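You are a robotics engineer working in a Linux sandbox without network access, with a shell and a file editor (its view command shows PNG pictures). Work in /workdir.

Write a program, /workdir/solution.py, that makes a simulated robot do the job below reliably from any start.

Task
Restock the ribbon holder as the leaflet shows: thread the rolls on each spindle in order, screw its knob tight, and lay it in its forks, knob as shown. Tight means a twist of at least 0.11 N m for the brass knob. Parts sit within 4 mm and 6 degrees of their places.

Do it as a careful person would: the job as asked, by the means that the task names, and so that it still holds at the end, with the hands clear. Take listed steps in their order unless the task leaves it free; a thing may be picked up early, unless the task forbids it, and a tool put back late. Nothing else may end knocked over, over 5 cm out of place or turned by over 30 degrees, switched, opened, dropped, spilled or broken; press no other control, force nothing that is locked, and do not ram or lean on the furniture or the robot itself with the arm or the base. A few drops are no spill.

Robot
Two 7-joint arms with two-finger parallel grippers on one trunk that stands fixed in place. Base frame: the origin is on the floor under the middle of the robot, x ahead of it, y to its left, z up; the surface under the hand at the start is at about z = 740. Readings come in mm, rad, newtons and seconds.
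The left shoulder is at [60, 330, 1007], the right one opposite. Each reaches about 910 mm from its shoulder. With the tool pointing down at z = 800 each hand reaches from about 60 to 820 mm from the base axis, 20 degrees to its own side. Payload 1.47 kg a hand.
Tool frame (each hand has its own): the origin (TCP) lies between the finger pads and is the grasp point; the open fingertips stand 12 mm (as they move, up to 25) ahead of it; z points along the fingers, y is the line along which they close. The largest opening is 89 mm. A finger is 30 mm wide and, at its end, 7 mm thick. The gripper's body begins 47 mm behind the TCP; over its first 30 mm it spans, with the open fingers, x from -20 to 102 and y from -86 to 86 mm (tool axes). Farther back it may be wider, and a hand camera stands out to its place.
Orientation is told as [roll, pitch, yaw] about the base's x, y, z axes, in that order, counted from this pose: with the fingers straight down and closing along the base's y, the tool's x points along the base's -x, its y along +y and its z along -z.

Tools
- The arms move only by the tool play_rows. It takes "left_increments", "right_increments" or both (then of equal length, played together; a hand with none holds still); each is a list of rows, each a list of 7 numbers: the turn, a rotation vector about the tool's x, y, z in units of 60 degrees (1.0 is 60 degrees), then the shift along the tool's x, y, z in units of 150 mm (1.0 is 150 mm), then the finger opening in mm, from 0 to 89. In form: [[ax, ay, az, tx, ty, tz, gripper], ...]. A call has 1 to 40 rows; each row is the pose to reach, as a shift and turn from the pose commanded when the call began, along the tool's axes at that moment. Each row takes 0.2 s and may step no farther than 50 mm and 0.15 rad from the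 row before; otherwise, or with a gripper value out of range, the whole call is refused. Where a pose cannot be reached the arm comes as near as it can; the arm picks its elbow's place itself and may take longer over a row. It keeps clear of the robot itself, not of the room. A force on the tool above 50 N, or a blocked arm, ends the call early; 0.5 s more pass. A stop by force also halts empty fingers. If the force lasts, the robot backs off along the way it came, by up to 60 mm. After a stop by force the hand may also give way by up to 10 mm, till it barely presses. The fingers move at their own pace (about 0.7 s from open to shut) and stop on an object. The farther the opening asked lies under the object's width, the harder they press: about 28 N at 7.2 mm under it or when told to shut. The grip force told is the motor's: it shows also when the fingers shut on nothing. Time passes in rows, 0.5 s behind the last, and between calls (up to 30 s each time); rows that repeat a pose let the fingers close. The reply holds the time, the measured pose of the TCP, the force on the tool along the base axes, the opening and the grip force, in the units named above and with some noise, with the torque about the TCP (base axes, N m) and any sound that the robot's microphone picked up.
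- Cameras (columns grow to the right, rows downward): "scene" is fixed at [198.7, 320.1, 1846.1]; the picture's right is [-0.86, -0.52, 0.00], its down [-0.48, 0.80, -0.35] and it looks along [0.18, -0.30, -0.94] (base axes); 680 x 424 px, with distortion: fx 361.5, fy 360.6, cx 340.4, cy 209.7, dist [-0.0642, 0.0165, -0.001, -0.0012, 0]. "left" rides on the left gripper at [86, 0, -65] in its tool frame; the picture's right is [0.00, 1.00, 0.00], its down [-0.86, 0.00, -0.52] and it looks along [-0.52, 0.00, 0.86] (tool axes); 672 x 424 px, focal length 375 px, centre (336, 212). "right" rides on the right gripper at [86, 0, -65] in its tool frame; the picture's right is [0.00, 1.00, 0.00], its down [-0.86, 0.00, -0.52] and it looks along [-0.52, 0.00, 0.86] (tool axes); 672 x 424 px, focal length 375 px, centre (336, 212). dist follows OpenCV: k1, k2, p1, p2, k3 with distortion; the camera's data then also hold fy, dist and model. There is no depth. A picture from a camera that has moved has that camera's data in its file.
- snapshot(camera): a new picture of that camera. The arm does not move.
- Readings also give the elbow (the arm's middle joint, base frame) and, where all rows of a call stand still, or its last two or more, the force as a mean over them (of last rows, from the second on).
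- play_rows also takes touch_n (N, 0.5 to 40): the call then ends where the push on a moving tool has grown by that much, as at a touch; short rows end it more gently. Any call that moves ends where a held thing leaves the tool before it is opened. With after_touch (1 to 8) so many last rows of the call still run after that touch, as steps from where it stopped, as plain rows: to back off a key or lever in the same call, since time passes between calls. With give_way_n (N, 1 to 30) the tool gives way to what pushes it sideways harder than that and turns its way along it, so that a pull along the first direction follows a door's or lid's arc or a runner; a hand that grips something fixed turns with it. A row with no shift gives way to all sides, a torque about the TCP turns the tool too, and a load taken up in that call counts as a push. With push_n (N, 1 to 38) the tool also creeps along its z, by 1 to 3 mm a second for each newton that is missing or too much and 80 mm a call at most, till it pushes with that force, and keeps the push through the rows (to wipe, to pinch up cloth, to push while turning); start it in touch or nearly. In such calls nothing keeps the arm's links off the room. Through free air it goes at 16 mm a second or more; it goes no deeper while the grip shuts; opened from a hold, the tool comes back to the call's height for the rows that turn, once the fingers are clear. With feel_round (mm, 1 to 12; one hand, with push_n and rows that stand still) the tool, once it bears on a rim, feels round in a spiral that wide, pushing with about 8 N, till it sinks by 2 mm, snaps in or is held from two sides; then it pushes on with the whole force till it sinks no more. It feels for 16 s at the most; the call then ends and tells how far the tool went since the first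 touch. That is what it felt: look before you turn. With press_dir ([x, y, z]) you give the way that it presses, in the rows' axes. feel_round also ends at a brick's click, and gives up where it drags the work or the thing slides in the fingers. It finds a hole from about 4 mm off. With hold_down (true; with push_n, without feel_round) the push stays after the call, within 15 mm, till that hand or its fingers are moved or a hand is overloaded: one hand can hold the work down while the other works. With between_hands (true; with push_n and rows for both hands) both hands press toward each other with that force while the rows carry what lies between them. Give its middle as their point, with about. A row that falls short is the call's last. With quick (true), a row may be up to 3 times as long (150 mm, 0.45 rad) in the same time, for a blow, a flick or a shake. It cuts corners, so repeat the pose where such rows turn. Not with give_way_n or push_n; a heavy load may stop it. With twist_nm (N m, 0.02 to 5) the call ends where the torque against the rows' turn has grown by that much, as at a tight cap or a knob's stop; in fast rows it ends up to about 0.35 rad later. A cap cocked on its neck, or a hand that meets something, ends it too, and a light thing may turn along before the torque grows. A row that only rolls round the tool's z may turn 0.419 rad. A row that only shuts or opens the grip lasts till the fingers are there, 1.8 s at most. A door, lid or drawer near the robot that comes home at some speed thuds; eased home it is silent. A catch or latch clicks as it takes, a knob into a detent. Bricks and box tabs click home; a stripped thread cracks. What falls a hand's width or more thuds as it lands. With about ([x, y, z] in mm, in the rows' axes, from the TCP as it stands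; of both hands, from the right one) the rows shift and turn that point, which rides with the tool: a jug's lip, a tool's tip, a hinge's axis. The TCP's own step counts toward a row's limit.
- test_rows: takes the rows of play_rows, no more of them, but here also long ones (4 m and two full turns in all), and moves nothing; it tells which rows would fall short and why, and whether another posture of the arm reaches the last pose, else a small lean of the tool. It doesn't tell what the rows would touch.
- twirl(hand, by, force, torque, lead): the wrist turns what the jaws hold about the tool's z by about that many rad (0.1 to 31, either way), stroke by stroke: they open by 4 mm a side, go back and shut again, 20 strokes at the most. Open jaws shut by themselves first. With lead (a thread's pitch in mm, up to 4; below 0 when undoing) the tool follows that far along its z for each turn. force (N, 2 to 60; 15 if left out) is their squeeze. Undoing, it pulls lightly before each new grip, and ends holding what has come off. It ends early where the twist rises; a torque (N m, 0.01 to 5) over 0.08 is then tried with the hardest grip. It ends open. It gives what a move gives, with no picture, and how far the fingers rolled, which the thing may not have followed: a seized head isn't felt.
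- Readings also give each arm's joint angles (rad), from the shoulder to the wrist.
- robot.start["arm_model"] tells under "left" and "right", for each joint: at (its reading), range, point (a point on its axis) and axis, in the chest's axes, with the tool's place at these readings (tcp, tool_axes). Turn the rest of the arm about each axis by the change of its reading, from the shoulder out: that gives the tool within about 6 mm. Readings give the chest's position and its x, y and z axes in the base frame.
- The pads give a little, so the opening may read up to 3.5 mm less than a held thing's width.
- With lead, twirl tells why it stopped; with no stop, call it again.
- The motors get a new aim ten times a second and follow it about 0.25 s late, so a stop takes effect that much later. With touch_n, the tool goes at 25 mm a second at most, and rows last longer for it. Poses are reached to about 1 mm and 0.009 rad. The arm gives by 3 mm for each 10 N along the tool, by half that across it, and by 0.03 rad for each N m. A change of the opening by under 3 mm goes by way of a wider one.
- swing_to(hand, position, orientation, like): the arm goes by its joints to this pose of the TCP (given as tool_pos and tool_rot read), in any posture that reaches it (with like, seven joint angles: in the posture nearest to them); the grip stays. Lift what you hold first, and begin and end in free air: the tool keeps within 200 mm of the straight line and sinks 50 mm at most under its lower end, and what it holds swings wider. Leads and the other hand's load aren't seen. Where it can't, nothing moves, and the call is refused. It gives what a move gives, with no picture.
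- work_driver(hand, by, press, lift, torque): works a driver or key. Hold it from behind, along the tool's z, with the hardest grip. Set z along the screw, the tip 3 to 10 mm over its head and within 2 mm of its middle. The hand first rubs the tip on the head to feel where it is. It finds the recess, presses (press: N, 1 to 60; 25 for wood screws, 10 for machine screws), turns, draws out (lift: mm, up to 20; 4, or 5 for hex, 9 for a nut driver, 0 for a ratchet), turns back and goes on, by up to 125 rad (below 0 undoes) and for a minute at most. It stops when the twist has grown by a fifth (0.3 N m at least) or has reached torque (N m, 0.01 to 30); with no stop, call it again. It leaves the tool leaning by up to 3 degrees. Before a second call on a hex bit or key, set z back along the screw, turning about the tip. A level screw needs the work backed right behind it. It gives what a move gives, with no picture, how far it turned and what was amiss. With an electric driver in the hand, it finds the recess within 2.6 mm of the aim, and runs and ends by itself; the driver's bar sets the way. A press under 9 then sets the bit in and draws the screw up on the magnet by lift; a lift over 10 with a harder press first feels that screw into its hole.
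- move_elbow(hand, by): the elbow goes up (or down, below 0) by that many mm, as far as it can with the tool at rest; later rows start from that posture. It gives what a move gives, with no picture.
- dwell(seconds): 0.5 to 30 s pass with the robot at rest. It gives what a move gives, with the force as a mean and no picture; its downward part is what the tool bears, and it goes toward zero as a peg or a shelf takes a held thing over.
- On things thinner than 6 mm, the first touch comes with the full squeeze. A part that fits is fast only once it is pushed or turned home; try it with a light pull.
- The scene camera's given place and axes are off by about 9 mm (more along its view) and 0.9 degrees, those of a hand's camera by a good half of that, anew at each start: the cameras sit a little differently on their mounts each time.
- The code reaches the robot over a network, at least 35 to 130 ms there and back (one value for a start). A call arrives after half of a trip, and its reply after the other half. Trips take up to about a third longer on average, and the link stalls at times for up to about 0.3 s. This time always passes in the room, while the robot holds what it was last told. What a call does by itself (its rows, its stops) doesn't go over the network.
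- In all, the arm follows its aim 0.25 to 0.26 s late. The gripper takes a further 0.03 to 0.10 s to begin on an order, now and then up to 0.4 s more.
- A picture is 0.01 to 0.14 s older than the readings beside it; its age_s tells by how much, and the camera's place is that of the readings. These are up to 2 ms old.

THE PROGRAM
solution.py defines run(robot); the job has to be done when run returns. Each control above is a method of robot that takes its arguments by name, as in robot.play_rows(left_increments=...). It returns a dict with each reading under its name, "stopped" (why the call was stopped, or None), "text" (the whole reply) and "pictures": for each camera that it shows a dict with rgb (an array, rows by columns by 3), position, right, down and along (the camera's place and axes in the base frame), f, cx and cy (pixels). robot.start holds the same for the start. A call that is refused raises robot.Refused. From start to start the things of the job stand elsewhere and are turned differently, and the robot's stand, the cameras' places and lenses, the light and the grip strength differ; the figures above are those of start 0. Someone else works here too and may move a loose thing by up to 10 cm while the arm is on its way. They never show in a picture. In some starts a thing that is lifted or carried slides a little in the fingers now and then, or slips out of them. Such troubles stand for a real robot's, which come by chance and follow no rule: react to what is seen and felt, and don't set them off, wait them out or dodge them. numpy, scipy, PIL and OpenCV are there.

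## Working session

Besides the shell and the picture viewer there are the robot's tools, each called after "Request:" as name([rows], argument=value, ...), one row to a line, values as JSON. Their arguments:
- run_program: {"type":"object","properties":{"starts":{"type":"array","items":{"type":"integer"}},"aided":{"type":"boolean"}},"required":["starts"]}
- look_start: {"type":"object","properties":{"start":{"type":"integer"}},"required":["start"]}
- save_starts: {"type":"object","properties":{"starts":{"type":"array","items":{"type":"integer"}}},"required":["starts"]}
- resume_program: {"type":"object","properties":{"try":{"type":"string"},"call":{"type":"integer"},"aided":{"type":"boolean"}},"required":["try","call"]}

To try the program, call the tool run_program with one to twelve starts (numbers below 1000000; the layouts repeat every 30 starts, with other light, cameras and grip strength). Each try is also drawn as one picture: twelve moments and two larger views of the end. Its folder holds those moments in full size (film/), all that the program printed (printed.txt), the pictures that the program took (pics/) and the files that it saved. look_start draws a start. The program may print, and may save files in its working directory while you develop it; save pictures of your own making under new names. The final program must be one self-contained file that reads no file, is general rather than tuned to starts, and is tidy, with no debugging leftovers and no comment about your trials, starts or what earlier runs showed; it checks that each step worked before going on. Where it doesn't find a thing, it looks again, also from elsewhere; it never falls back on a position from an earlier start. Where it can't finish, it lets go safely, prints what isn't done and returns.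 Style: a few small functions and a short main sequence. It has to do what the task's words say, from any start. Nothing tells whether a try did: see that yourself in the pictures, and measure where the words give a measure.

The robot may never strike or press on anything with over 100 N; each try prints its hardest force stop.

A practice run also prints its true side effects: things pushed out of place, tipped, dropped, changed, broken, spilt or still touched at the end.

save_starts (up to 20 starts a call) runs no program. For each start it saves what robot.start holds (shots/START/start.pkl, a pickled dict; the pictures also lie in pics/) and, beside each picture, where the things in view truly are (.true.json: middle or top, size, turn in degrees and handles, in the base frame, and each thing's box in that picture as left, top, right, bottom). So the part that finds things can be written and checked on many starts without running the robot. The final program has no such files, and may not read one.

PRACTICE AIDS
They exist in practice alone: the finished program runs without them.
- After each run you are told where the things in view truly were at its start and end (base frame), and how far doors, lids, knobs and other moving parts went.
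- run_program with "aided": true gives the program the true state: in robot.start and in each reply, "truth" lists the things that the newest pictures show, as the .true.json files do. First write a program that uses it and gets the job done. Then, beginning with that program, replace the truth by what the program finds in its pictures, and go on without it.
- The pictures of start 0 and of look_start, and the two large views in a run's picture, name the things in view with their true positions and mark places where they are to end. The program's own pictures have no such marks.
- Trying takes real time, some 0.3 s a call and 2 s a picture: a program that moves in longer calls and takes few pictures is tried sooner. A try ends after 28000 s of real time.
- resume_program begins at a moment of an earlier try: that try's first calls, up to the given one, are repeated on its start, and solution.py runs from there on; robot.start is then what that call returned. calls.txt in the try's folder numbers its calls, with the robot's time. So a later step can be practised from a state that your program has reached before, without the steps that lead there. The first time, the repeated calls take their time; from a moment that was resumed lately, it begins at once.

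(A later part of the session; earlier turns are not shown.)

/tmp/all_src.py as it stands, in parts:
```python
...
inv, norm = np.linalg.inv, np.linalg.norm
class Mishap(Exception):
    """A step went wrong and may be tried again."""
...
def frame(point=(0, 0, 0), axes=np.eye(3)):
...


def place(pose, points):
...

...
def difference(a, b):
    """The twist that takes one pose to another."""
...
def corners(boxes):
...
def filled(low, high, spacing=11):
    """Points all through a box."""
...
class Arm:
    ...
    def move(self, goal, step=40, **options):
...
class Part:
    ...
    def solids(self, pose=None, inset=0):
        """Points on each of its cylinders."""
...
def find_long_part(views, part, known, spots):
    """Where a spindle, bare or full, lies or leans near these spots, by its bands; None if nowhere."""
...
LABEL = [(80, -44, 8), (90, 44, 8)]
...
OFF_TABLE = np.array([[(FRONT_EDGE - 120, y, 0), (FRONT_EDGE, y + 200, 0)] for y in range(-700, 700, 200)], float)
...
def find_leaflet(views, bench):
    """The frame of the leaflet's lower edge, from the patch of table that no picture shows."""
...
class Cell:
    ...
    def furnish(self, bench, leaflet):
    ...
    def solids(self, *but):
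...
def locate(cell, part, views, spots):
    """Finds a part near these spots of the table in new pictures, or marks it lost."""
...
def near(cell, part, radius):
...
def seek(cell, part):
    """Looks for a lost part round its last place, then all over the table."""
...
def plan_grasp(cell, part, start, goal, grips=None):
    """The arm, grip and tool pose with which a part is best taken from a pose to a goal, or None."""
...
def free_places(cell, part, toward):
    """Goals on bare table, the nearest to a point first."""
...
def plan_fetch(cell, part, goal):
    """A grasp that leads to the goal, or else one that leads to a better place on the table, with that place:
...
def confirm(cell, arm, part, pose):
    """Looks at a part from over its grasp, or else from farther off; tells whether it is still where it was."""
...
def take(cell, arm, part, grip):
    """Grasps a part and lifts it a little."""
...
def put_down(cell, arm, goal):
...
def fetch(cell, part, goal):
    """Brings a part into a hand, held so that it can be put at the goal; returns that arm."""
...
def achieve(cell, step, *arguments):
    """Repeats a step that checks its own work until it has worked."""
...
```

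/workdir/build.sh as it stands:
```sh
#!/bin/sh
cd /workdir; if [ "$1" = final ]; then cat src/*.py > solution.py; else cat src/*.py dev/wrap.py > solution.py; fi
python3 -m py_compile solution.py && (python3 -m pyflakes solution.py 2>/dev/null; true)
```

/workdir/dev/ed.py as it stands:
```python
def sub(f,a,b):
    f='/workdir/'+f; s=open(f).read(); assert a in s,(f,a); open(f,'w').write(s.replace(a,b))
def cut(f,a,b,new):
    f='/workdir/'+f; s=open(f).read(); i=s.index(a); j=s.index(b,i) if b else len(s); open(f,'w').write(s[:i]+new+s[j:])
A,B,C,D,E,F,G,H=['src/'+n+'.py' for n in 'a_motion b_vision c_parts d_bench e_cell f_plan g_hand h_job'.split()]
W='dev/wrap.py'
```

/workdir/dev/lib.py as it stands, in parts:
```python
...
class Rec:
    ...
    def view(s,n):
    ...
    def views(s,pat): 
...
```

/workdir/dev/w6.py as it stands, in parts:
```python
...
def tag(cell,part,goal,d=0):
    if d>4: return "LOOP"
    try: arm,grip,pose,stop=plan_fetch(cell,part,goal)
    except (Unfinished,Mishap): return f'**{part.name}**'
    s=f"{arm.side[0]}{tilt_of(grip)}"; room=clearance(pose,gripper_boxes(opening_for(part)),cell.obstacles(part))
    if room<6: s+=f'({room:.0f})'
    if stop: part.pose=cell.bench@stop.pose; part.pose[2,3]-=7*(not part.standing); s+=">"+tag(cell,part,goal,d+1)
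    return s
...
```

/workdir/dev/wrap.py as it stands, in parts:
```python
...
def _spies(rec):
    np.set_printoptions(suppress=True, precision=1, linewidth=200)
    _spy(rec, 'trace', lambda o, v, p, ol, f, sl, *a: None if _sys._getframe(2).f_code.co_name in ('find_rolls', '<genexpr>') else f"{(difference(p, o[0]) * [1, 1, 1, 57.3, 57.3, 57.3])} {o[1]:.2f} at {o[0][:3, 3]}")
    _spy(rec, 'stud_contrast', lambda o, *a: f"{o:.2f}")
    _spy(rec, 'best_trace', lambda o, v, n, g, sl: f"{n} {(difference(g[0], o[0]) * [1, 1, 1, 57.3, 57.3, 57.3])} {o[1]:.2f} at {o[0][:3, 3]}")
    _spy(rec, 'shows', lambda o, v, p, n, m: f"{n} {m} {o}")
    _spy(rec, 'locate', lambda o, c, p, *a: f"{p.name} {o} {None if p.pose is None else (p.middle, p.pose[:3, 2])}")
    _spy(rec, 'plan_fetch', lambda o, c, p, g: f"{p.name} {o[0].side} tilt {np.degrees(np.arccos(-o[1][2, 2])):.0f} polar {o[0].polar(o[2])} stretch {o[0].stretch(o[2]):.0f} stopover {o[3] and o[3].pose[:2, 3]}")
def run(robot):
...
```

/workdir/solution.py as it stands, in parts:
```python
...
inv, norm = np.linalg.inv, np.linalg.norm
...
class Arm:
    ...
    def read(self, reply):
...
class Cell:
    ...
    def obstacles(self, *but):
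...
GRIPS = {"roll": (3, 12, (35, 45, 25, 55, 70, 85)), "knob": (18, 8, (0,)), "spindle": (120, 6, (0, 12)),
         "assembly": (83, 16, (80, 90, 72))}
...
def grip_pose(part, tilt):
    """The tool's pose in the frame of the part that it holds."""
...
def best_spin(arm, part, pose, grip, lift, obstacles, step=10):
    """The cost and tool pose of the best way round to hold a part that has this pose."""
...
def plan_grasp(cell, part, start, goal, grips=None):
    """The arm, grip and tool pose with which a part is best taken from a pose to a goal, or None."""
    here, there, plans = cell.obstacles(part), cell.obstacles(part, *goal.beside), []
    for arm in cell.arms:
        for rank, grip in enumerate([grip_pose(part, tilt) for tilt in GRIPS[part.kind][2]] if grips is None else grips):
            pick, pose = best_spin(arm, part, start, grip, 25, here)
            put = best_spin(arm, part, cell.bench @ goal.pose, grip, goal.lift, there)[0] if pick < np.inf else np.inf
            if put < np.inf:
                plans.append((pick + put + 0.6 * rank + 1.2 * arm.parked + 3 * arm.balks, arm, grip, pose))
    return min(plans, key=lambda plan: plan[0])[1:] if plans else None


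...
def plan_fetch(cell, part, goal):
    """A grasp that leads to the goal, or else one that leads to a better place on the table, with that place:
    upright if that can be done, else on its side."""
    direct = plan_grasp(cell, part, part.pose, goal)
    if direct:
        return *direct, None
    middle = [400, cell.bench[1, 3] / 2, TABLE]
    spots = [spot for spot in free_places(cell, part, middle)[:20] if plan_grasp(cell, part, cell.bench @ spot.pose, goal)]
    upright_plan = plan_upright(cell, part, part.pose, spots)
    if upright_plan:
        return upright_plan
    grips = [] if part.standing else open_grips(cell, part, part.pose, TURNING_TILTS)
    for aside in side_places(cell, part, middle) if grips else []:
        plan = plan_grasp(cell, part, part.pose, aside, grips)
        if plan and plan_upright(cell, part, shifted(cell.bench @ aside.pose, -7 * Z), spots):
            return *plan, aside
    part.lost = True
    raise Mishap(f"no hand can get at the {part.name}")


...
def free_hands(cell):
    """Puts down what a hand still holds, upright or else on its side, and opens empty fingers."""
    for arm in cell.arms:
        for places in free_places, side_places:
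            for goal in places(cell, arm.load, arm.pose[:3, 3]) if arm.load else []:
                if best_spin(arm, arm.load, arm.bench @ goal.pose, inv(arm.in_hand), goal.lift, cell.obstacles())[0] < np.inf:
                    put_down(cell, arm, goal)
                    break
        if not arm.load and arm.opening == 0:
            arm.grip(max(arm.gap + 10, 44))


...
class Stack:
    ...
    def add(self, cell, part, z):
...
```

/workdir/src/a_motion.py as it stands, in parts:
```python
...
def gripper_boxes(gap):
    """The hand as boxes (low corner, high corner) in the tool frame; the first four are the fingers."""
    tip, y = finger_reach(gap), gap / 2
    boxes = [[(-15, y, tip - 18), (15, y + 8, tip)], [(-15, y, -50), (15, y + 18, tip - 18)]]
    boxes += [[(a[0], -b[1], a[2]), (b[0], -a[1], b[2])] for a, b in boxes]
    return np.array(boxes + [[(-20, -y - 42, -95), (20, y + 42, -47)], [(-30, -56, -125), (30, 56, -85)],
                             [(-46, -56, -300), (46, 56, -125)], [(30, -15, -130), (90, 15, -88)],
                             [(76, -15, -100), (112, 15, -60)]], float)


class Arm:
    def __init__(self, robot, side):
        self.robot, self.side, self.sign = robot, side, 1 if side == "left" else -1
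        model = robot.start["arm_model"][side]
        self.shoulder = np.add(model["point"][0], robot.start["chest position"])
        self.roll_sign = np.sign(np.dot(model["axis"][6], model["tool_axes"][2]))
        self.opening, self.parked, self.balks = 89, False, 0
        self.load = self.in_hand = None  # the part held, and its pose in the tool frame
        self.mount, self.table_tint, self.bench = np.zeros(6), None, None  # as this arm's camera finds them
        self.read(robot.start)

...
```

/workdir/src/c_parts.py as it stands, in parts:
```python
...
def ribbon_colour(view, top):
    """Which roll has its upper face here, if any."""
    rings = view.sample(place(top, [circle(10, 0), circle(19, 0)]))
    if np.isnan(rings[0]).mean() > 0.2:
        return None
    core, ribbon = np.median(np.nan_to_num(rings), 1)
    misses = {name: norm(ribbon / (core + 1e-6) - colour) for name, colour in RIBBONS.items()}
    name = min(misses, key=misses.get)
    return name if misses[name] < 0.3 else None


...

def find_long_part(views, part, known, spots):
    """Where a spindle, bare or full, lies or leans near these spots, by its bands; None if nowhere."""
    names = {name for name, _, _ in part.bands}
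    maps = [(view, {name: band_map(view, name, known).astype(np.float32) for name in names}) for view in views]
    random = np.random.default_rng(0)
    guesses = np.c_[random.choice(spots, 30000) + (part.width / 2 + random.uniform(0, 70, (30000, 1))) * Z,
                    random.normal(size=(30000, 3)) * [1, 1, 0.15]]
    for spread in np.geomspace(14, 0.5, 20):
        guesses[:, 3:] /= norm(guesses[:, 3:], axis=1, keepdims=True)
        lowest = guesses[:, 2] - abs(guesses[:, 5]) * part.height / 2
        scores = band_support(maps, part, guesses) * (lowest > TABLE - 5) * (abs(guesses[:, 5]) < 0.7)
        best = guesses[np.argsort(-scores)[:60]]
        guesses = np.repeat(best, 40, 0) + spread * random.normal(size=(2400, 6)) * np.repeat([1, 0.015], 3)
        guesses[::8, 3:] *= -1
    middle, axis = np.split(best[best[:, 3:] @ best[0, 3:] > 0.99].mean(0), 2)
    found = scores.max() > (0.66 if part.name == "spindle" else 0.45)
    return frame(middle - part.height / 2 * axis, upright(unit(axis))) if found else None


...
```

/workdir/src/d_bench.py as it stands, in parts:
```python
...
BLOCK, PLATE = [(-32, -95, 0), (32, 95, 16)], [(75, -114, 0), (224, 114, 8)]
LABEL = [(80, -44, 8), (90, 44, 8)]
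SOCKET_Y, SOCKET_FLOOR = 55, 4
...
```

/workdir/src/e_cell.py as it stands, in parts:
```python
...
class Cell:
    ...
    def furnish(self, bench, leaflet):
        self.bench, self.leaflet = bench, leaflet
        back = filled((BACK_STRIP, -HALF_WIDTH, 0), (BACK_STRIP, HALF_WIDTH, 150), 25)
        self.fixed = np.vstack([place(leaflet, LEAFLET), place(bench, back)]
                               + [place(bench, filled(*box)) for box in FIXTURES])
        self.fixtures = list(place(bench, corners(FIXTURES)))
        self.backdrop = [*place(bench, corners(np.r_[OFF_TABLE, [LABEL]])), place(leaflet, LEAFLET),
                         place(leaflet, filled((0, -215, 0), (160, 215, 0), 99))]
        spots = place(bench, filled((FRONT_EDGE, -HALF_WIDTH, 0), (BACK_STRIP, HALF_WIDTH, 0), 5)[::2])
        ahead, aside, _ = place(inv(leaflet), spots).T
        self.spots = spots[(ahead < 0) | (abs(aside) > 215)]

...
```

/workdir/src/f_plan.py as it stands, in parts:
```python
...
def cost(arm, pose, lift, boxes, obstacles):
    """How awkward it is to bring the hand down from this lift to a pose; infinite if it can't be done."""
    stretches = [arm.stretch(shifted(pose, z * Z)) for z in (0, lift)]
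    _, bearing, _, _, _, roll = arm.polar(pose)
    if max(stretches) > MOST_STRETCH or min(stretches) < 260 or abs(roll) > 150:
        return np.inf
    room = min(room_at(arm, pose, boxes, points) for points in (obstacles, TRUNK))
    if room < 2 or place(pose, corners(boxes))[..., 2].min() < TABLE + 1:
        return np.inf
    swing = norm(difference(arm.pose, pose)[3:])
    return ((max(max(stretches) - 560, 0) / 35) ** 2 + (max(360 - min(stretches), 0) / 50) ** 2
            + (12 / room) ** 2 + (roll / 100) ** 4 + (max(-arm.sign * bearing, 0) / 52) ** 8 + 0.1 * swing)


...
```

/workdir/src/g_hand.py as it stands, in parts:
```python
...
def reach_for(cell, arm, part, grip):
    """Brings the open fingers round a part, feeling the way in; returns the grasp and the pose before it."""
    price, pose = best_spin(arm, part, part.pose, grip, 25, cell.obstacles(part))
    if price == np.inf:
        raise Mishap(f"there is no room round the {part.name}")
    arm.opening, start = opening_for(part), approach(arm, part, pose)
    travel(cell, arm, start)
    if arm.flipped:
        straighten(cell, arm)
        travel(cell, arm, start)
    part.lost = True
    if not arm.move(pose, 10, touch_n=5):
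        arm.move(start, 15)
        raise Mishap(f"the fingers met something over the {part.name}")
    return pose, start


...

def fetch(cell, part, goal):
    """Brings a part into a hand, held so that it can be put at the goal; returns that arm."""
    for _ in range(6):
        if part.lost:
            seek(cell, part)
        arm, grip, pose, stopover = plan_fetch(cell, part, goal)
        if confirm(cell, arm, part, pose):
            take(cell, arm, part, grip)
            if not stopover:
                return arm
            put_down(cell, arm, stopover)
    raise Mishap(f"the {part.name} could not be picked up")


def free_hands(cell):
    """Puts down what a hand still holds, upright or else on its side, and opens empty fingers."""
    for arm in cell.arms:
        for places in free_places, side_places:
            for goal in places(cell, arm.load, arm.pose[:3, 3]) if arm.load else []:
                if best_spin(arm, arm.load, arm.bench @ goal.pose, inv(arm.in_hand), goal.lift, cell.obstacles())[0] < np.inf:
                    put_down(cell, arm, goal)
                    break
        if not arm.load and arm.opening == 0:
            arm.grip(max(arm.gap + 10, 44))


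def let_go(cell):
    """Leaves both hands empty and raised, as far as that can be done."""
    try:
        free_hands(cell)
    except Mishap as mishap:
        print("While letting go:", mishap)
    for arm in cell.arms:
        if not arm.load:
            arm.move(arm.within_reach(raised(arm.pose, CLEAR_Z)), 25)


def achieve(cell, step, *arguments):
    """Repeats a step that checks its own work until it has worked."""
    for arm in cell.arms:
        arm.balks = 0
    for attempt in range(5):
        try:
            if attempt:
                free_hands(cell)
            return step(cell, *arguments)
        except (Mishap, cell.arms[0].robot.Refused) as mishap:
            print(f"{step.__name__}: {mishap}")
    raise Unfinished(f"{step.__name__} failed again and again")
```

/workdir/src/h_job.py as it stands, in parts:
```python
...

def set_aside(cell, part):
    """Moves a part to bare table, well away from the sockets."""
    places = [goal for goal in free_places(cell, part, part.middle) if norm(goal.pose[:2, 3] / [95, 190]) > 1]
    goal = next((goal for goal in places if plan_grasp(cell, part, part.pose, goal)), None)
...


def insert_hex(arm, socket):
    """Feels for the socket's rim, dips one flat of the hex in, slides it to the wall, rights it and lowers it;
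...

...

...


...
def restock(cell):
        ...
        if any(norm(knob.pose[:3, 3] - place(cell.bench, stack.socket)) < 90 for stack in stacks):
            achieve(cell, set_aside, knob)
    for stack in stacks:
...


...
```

View /workdir/dev/m.png

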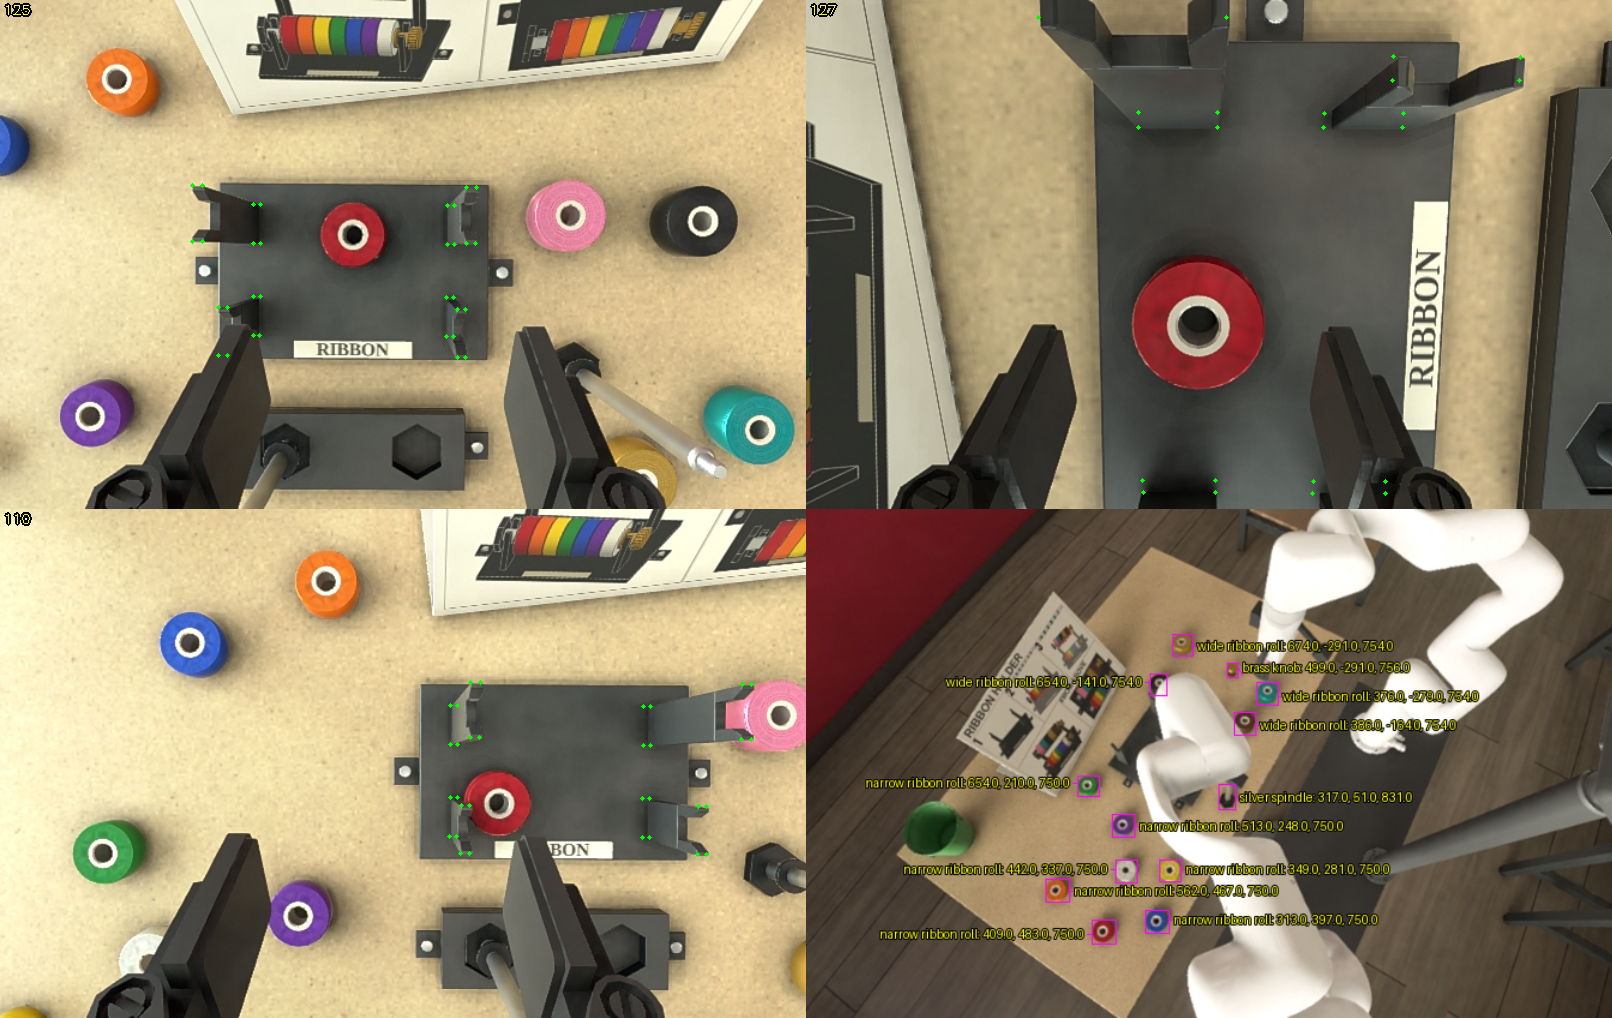

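```bash
cd /workdir/dev; cat > e.py <<'E'
from ed import *
sub(A,"[(-30, -56, -125), (30, 56, -85)]","[(-44, -56, -125), (30, 56, -85)]")
sub(A,"        self.opening, self.parked, self.balks = 89, False, 0\n","        self.opening, self.parked, self.balks, self.blocked = 89, False, 0, []\n")
sub(F,"""    swing = norm(difference(arm.pose, pose)[3:])
    return (""","""    swing = norm(difference(arm.pose, pose)[3:])
    blocked = sum(norm(difference(other, pose) * [1, 1, 1, 40, 40, 40]) < 20 for other in arm.blocked)
    return (""")
sub(F,"""            + (12 / room) ** 2 + (roll / 100) ** 4 + (max(-arm.sign * bearing, 0) / 52) ** 8 + 0.1 * swing)""",
"""            + (12 / room) ** 2 + (roll / 100) ** 4 + (max(-arm.sign * bearing, 0) / 52) ** 8
            + 0.1 * swing + 30 * blocked)""")
sub(G,"""        arm.move(start, 15)
        raise Mishap(f"the fingers met something over the {part.name}")""","""        arm.blocked.append(pose)
        arm.move(start, 15)
        raise Mishap(f"the fingers met something over the {part.name}")""")
sub(G,"        arm.balks = 0\n","        arm.balks, arm.blocked = 0, []\n")
# label
sub(E,"corners(np.r_[OFF_TABLE, [LABEL]])","corners(OFF_TABLE)")
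sub(E,"find_long_part(views, part, known, spots)","find_long_part(views, part, known + [place(cell.bench, LABEL)], spots)")
sub(D,"LABEL = [(80, -44, 8), (90, 44, 8)]","LABEL = filled((80, -44, 8), (90, 44, 8))")
# make room
sub(F,"""upright if that can be done, else on its side.\"\"\"""","""upright if that can be done, else on its side. None if there is no such grasp.\"\"\"""")
sub(F,"""    part.lost = True
    raise Mishap(f"no hand can get at the {part.name}")


def plan_direct""","""    return None


def plan_direct""")
cut(G,"def fetch(cell, part, goal):","def free_hands",'''def fetch(cell, part, goal):
    """Brings a part into a hand, held so that it can be put at the goal; returns that arm."""
    for _ in range(6):
        if part.lost:
            seek(cell, part)
        plan = plan_fetch(cell, part, goal)
        if not plan:
            make_room(cell, part)
            continue
        arm, grip, pose, stopover = plan
        if confirm(cell, arm, part, pose):
            take(cell, arm, part, grip)
            if not stopover:
                return arm
            put_down(cell, arm, stopover)
    raise Mishap(f"the {part.name} could not be picked up")


def set_aside(cell, part, away_from):
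    """Moves a part to bare table, well away from the sockets and from a point; tells whether it could."""
    for goal in free_places(cell, part, part.middle):
        spot = goal.pose[:3, 3]
        if (norm(spot[:2] / [95, 190]) > 1 and norm(place(cell.bench, spot) - away_from) > 110
                and plan_grasp(cell, part, part.pose, goal)):
            put_down(cell, fetch(cell, part, goal), goal)
            return True
    return False


def make_room(cell, part):
    """Sets the nearest loose neighbour of a part aside; without one, the part is looked for anew."""
    own = np.vstack(part.solids())
    gaps = {other: norm(own - other.pose[:3, 3], axis=1).min() for other in cell.parts
            if other is not part and other.loose and not other.lost and other.standing and other.kind != "assembly"}
    if not any(gaps[other] < 90 and set_aside(cell, other, part.middle) for other in sorted(gaps, key=gaps.get)):
        part.lost = True
        raise Mishap(f"no hand can get at the {part.name}")


''')
cut(H,"def set_aside(cell, part):","def insert_hex","")
sub(H,"achieve(cell, set_aside, knob)","achieve(cell, set_aside, knob, cell.bench[:3, 3])")
sub(W,'''lambda o, c, p, g: f"{p.name} {o[0].side}''','''lambda o, c, p, g: 'none' if not o else f"{p.name} {o[0].side}''')
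E
python3 e.py
sed -i 's/    try: arm,grip,pose,stop=plan_fetch(cell,part,goal)/    try: arm,grip,pose,stop=plan_fetch(cell,part,goal)/; s/    except (Unfinished,Mishap): return f/    except (Unfinished,Mishap,TypeError): return f/; s/pl=plan_grasp(cell,w,w.pose,goal,GRIPS\[.assembly.\]\[2\])/pl=plan_grasp(cell,w,w.pose,goal)/' w6.py
export OMP_NUM_THREADS=1; (python3 w6.py $(seq 0 14) > w6a.txt 2>&1 &  python3 w6.py $(seq 15 29) > w6b.txt 2>&1; wait); cat w6a.txt w6b.txt
```

```text
0 [420  20] Sl0 Sl0 | l35 l35 l45 l35 l45 l35 l35 Kr0 Ll80 | r35 r35 r35 r35 r35 Kr0 Ll80 12s
1 [470  20] Sr0 Sr0 | l35 l35 l35 l35 l35 r45 l35 Kr0 Ll80 | r35 r35 r35 r35 r35 Kr0 Ll80 17s
2 [520 120] Sl0 Sl0 | l35 l35 l35 l35 l35 l35 l35 Kl0 Ll80 | r35 r35 r35 r35 r35 Kr0 Ll80 14s
3 [570  70] Sr35>l0 Sr0 | l35 l35 l35 l35 l35 l35 l35 Kl0 Ll80 | r35 r35 r35 r35 r35 Kl0 Ll80 17s
4 [620  70] Al0(4) Sl0 Sr12 | l45 l35 l35 l35 l35 l35 l35 Kl0 Ll90 | r35 r35 r35 r35 r35 Kl0 Ll90 12s
5 [470 -30] Ar0 Sl0 Sr0 | l35 l35 l35 l35 l35 l35 l35 Kr0 Ll80 | r35 r35 r35 r35 r35 Kl0 Ll80 16s
6 [420  70] Sl0 Sl12 | l35 l35 l35 l35 l35 l45 l35 Kl0 Ll80 | r35 r35 r35 r35 r35 Kl0 Ll80 13s
7 [570  20] Sl0 Sl0 | l35 l35 l35 l35 l45 l35 l35 Kl0 Ll90 | r35 r35 r35 r35 r35 Kl0 Ll90 13s
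8 [520 -30] Ar0 Ar0 Sr0 Sr0 | l35 l35 l35 l35 l35 l35 l35 Kr0 Ll90 | r35 l35 r35 r35 r35 Kr0 Lr80 13s
9 [520 120] Sl0 Sr0 | l35 l35 l35 l35 l35 l35 l35 Kl0 Ll80 | r35 r35 r45 r35 r35 Kl0 Ll80 10s
10 [520  20] Al0 Sr0 Sl0 | l35 l35 l35 l35 l35 l35 l35 Kr0 Ll80 | r35 r35 r35 r35 r35 Kl0 Ll90 12s
11 [520  20] Ar0(5) Sr0 | l35 l35 l35 l35 l35 l35 l35 Kl0 Ll80 | r35 r35 r35 r35 r35 Kr0 Ll90 13s
12 [470  70] Al0 Sl0 Sl0 | l35 l35 l35 l35 l35 l35 l35 Kl0 Ll80 | r35 r35 r35 r35 r35 Kl0 Ll80 15s
13 [570  70] Sl0 | l35 l35 l35 l35 l35 l35 l35 Kl0 Ll80 | r35 r35 r35 r35 r35 Kl35>l0 Ll80 23s
14 [570 120] Sl12 Sr12 | l35 l35 l35 l35 l35 r35 l35 Kl0 Ll80 | r35 l35 r35 r35 r35 Kl0 Ll90 17s
15 [570  70] Sl0 Sr90>l0 | l35 l35 l35 l35 l35 l35 l35 Kl35>l0 Ll80 | r35 r35 r45 r35 r35 Kr0 Ll80 23s
16 [470  70] Sr0 Sr0 | l35 l35 l35 l35 l35 l35 l35 Kl0 Ll80 | r35 r35 r35 l35 r35 Kl0 Ll80 16s
17 [470  70] Sl0 Sr0 | l35 l35 l35 l35 l35 l35 l35 Kl0 Ll80 | r35 l35 r35 r35 r35 Kr0 Ll80 11s
18 [520  20] Sl0 Sr0 | l35 l35 l35 l35 l35 l35 l35 Kl0 Ll80 | r35 r35 r35 r35 r35 Kr0 Ll90 11s
19 [520 -30] Sl0 Sr0 | l35 l35 l35 l35 l35 l35 l35 Kl0 Ll90 | r35 r35 l35 r35 r35 Kr0 Lr80 12s
20 [570 120] Al0(4) Sl0 Sl0 | l35 l35 l35 l35 l35 l35 l35 Kl0 Ll80 | r35 r35 r35 r35 r35 Kr0 Ll90 13s
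21 [470 120] Sl0 Sl0 | l35 l35 l45 l35 l35 l35 l35 Kl0 Ll80 | r35 r35 r35 r35 r35 Kl0 Ll80 13s
22 [520 170] Sl0 Sl0 | l35 l45 l35 l35 l35 l35 l35 Kl0 Ll80 | r35 r35 l35 r35 r35 Kl0 Ll80 13s
23 [520 170] Al0 Sl0 Sl0 | l35 l35 l35 l35 l35 l35 l35 Kl0 Ll80 | r35 r35 r35 l35 r35 Kl0 Ll80 12s
24 [520 170] Sl12 Sl50>l0 | l35 l35 l35 l35 l35 l35 l35 Kl0 Ll80 | l35 r35 l35 r35 l35 Kl0 Ll80 20s
25 [420  70] Sl0 Sr0 | l35 l35 l35 l35 l35 l35 l45 Kl0 Ll80 | r35 l35 r35 r35 r35 Kl0 Ll80 13s
26 [420  70] Sl0 Sr0 | l45 l35 l35 l35 l35 l35 l35 Kl0 Ll80 | r45 r35 r35 r35 r35 Kl0 Ll80 12s
27 [470  20] Sl0 Sr12 | l35 l35 l35 l35 l35 l35 l35 Kr0 Ll80 | r35 r35 r35 r35 r35 Kr0 Ll80 13s
28 [470  20] Ar0 Sr0 Sr0 | l35 l35 l35 l35 l35 l35 l35 Kr0(5) Ll80 | r35 r35 r35 r35 r35 Kr0 Ll80 15s
29 [470 120] Sl0 Sl0 | l35 l35 l35 l35 l35 l35 l35 Kl0 Ll80 | r35 r35 r35 r35 r35 Kl50>l0 Ll80 18s
```

```bash
cd /workdir/dev; cat > f10.py <<'E'
from f3 import *
for run,lo in (('034_start234',205),('034_start235',190),('034_start232',207),('034_start233',236),('034_start231',198)):
    r=Rec(run); cell=r.cell; B=r.arms['left'].bench; cell.furnish(B,find_leaflet(r.views('survey')[1:11],B))
    G=[];cur=[]
    for l in r.log:
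        if ' snapshot ' in l and ('seek' in l or 'confirm' in l) and int(l.split()[0])>lo: cur.append(int(l.split()[0]))
        elif 'locate knob' in l and cur: G.append(cur); cur=[]
    for ns in G[:2]:
        V=[r.view(n) for n in ns]; T={tuple(t['centre']):t for v in V for t in v.truth}.values()
        kn=min([t for t in T if 'knob' in t['name']],key=lambda t:norm(t['centre']-place(B,[110,0,0]))); cell.parts=[]
        for t in T:
            if t is not kn:
                p=Part('knob' if 'knob' in t['name'] else 'spindle' if 'spindle' in t['name'] else 'red' if t['size'][0]<55 else 'pink')
                p.pose=frame(np.array(t['centre'])-p.height/2*Z); p.lost=False; cell.parts.append(p)
        k=Part('knob',frame(kn['centre'])); k.dropped=True
        ok=locate(cell,k,V,near(cell,k,250)); print(run,ns[0],len(ns),ok,k.middle-kn['centre'],k.pose[:3,2],kn['tilt'])
E
python3 f10.py; cd ..; ./build.sh final; awk 'length>120{print FILENAME": "FNR": "length}' src/*.py
```

```text
034_start234 207 3 True [-4.  -4.4  0.5] [0. 0. 1.] 0
034_start234 213 12 True [-3.   0.6  0.5] [0. 0. 1.] 0
034_start235 192 3 True [0.8 0.5 0.5] [ 0.  0. -1.] 180
034_start235 198 12 True [-0.2 -0.5  0.5] [0. 0. 1.] 180
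034_start232 209 3 True [-1.  -1.1 -0.1] [ 1.  -0.   0.1] 90
034_start232 215 2 True [-1.1 -0.2 -0.1] [ 1.  -0.1  0.1] 90
034_start233 238 3 True [ 1.7 -0.6  0.7] [-0.7 -0.7  0.1] 83
034_start233 244 2 True [ 0.7 -0.6  0.7] [-0.6 -0.8  0.1] 83
034_start231 200 3 True [1.1 0.1 0.5] [0. 0. 1.] 0
034_start231 206 2 True [-0.8 -2.9  0.5] [0. 0. 1.] 0
src/f_plan.py: 78: 121
src/f_plan.py: 129: 123
src/g_hand.py: 153: 126
```

```bash
cd /workdir/dev; cat > e.py <<'E'
from ed import *
sub(F,'''    here, there, plans = cell.obstacles(part), cell.obstacles(part, *goal.beside), []
    for arm in cell.arms:
        for rank, grip in enumerate([grip_pose(part, tilt) for tilt in GRIPS[part.kind][2]] if grips is None else grips):
''','''    here, there, plans = cell.obstacles(part), cell.obstacles(part, *goal.beside), []
    if grips is None:
        grips = [grip_pose(part, tilt) for tilt in GRIPS[part.kind][2]]
    for arm in cell.arms:
        for rank, grip in enumerate(grips):
''')
sub(F,'''    spots = [spot for spot in free_places(cell, part, middle)[:20] if plan_grasp(cell, part, cell.bench @ spot.pose, goal)]
''','''    spots = [spot for spot in free_places(cell, part, middle)[:20]
             if plan_grasp(cell, part, cell.bench @ spot.pose, goal)]
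''')
sub(G,'''                if best_spin(arm, arm.load, arm.bench @ goal.pose, inv(arm.in_hand), goal.lift, cell.obstacles())[0] < np.inf:
''','''                pose = arm.bench @ goal.pose
                if best_spin(arm, arm.load, pose, inv(arm.in_hand), goal.lift, cell.obstacles())[0] < np.inf:
''')
E
python3 e.py; cd ..; ./build.sh final; awk 'length>120{print FILENAME": "FNR": "length}' solution.py; python3 - <<'E'
import ast,collections,builtins,re
s=open('/workdir/solution.py').read(); t=ast.parse(s)
defs=set(); 
for n in ast.walk(t):
    if isinstance(n,(ast.FunctionDef,ast.ClassDef)): defs.add(n.name)
for n in t.body:
    if isinstance(n,ast.Assign):
        for x in ast.walk(n.targets[0]):
            if isinstance(x,ast.Name): defs.add(x.id)
print('unused',[d for d in defs if len(re.findall(r'\b'+d+r'\b',s))<2])
stored={n.id for n in ast.walk(t) if isinstance(n,ast.Name) and isinstance(n.ctx,ast.Store)}|{a.arg for n in ast.walk(t) if isinstance(n,ast.arguments) for a in n.args+n.kwonlyargs+[x for x in (n.vararg,n.kwarg) if x]}|defs|set(dir(builtins))|{'cv2','np','least_squares','Rot','mishap','reason'}
print('undefined',{n.id for n in ast.walk(t) if isinstance(n,ast.Name)}-stored)
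E
cp solution.py old/final_035.py; cp -r src old/src_035; wc -l solution.py
```

```text
unused ['run']
undefined set()
1530 solution.py
```

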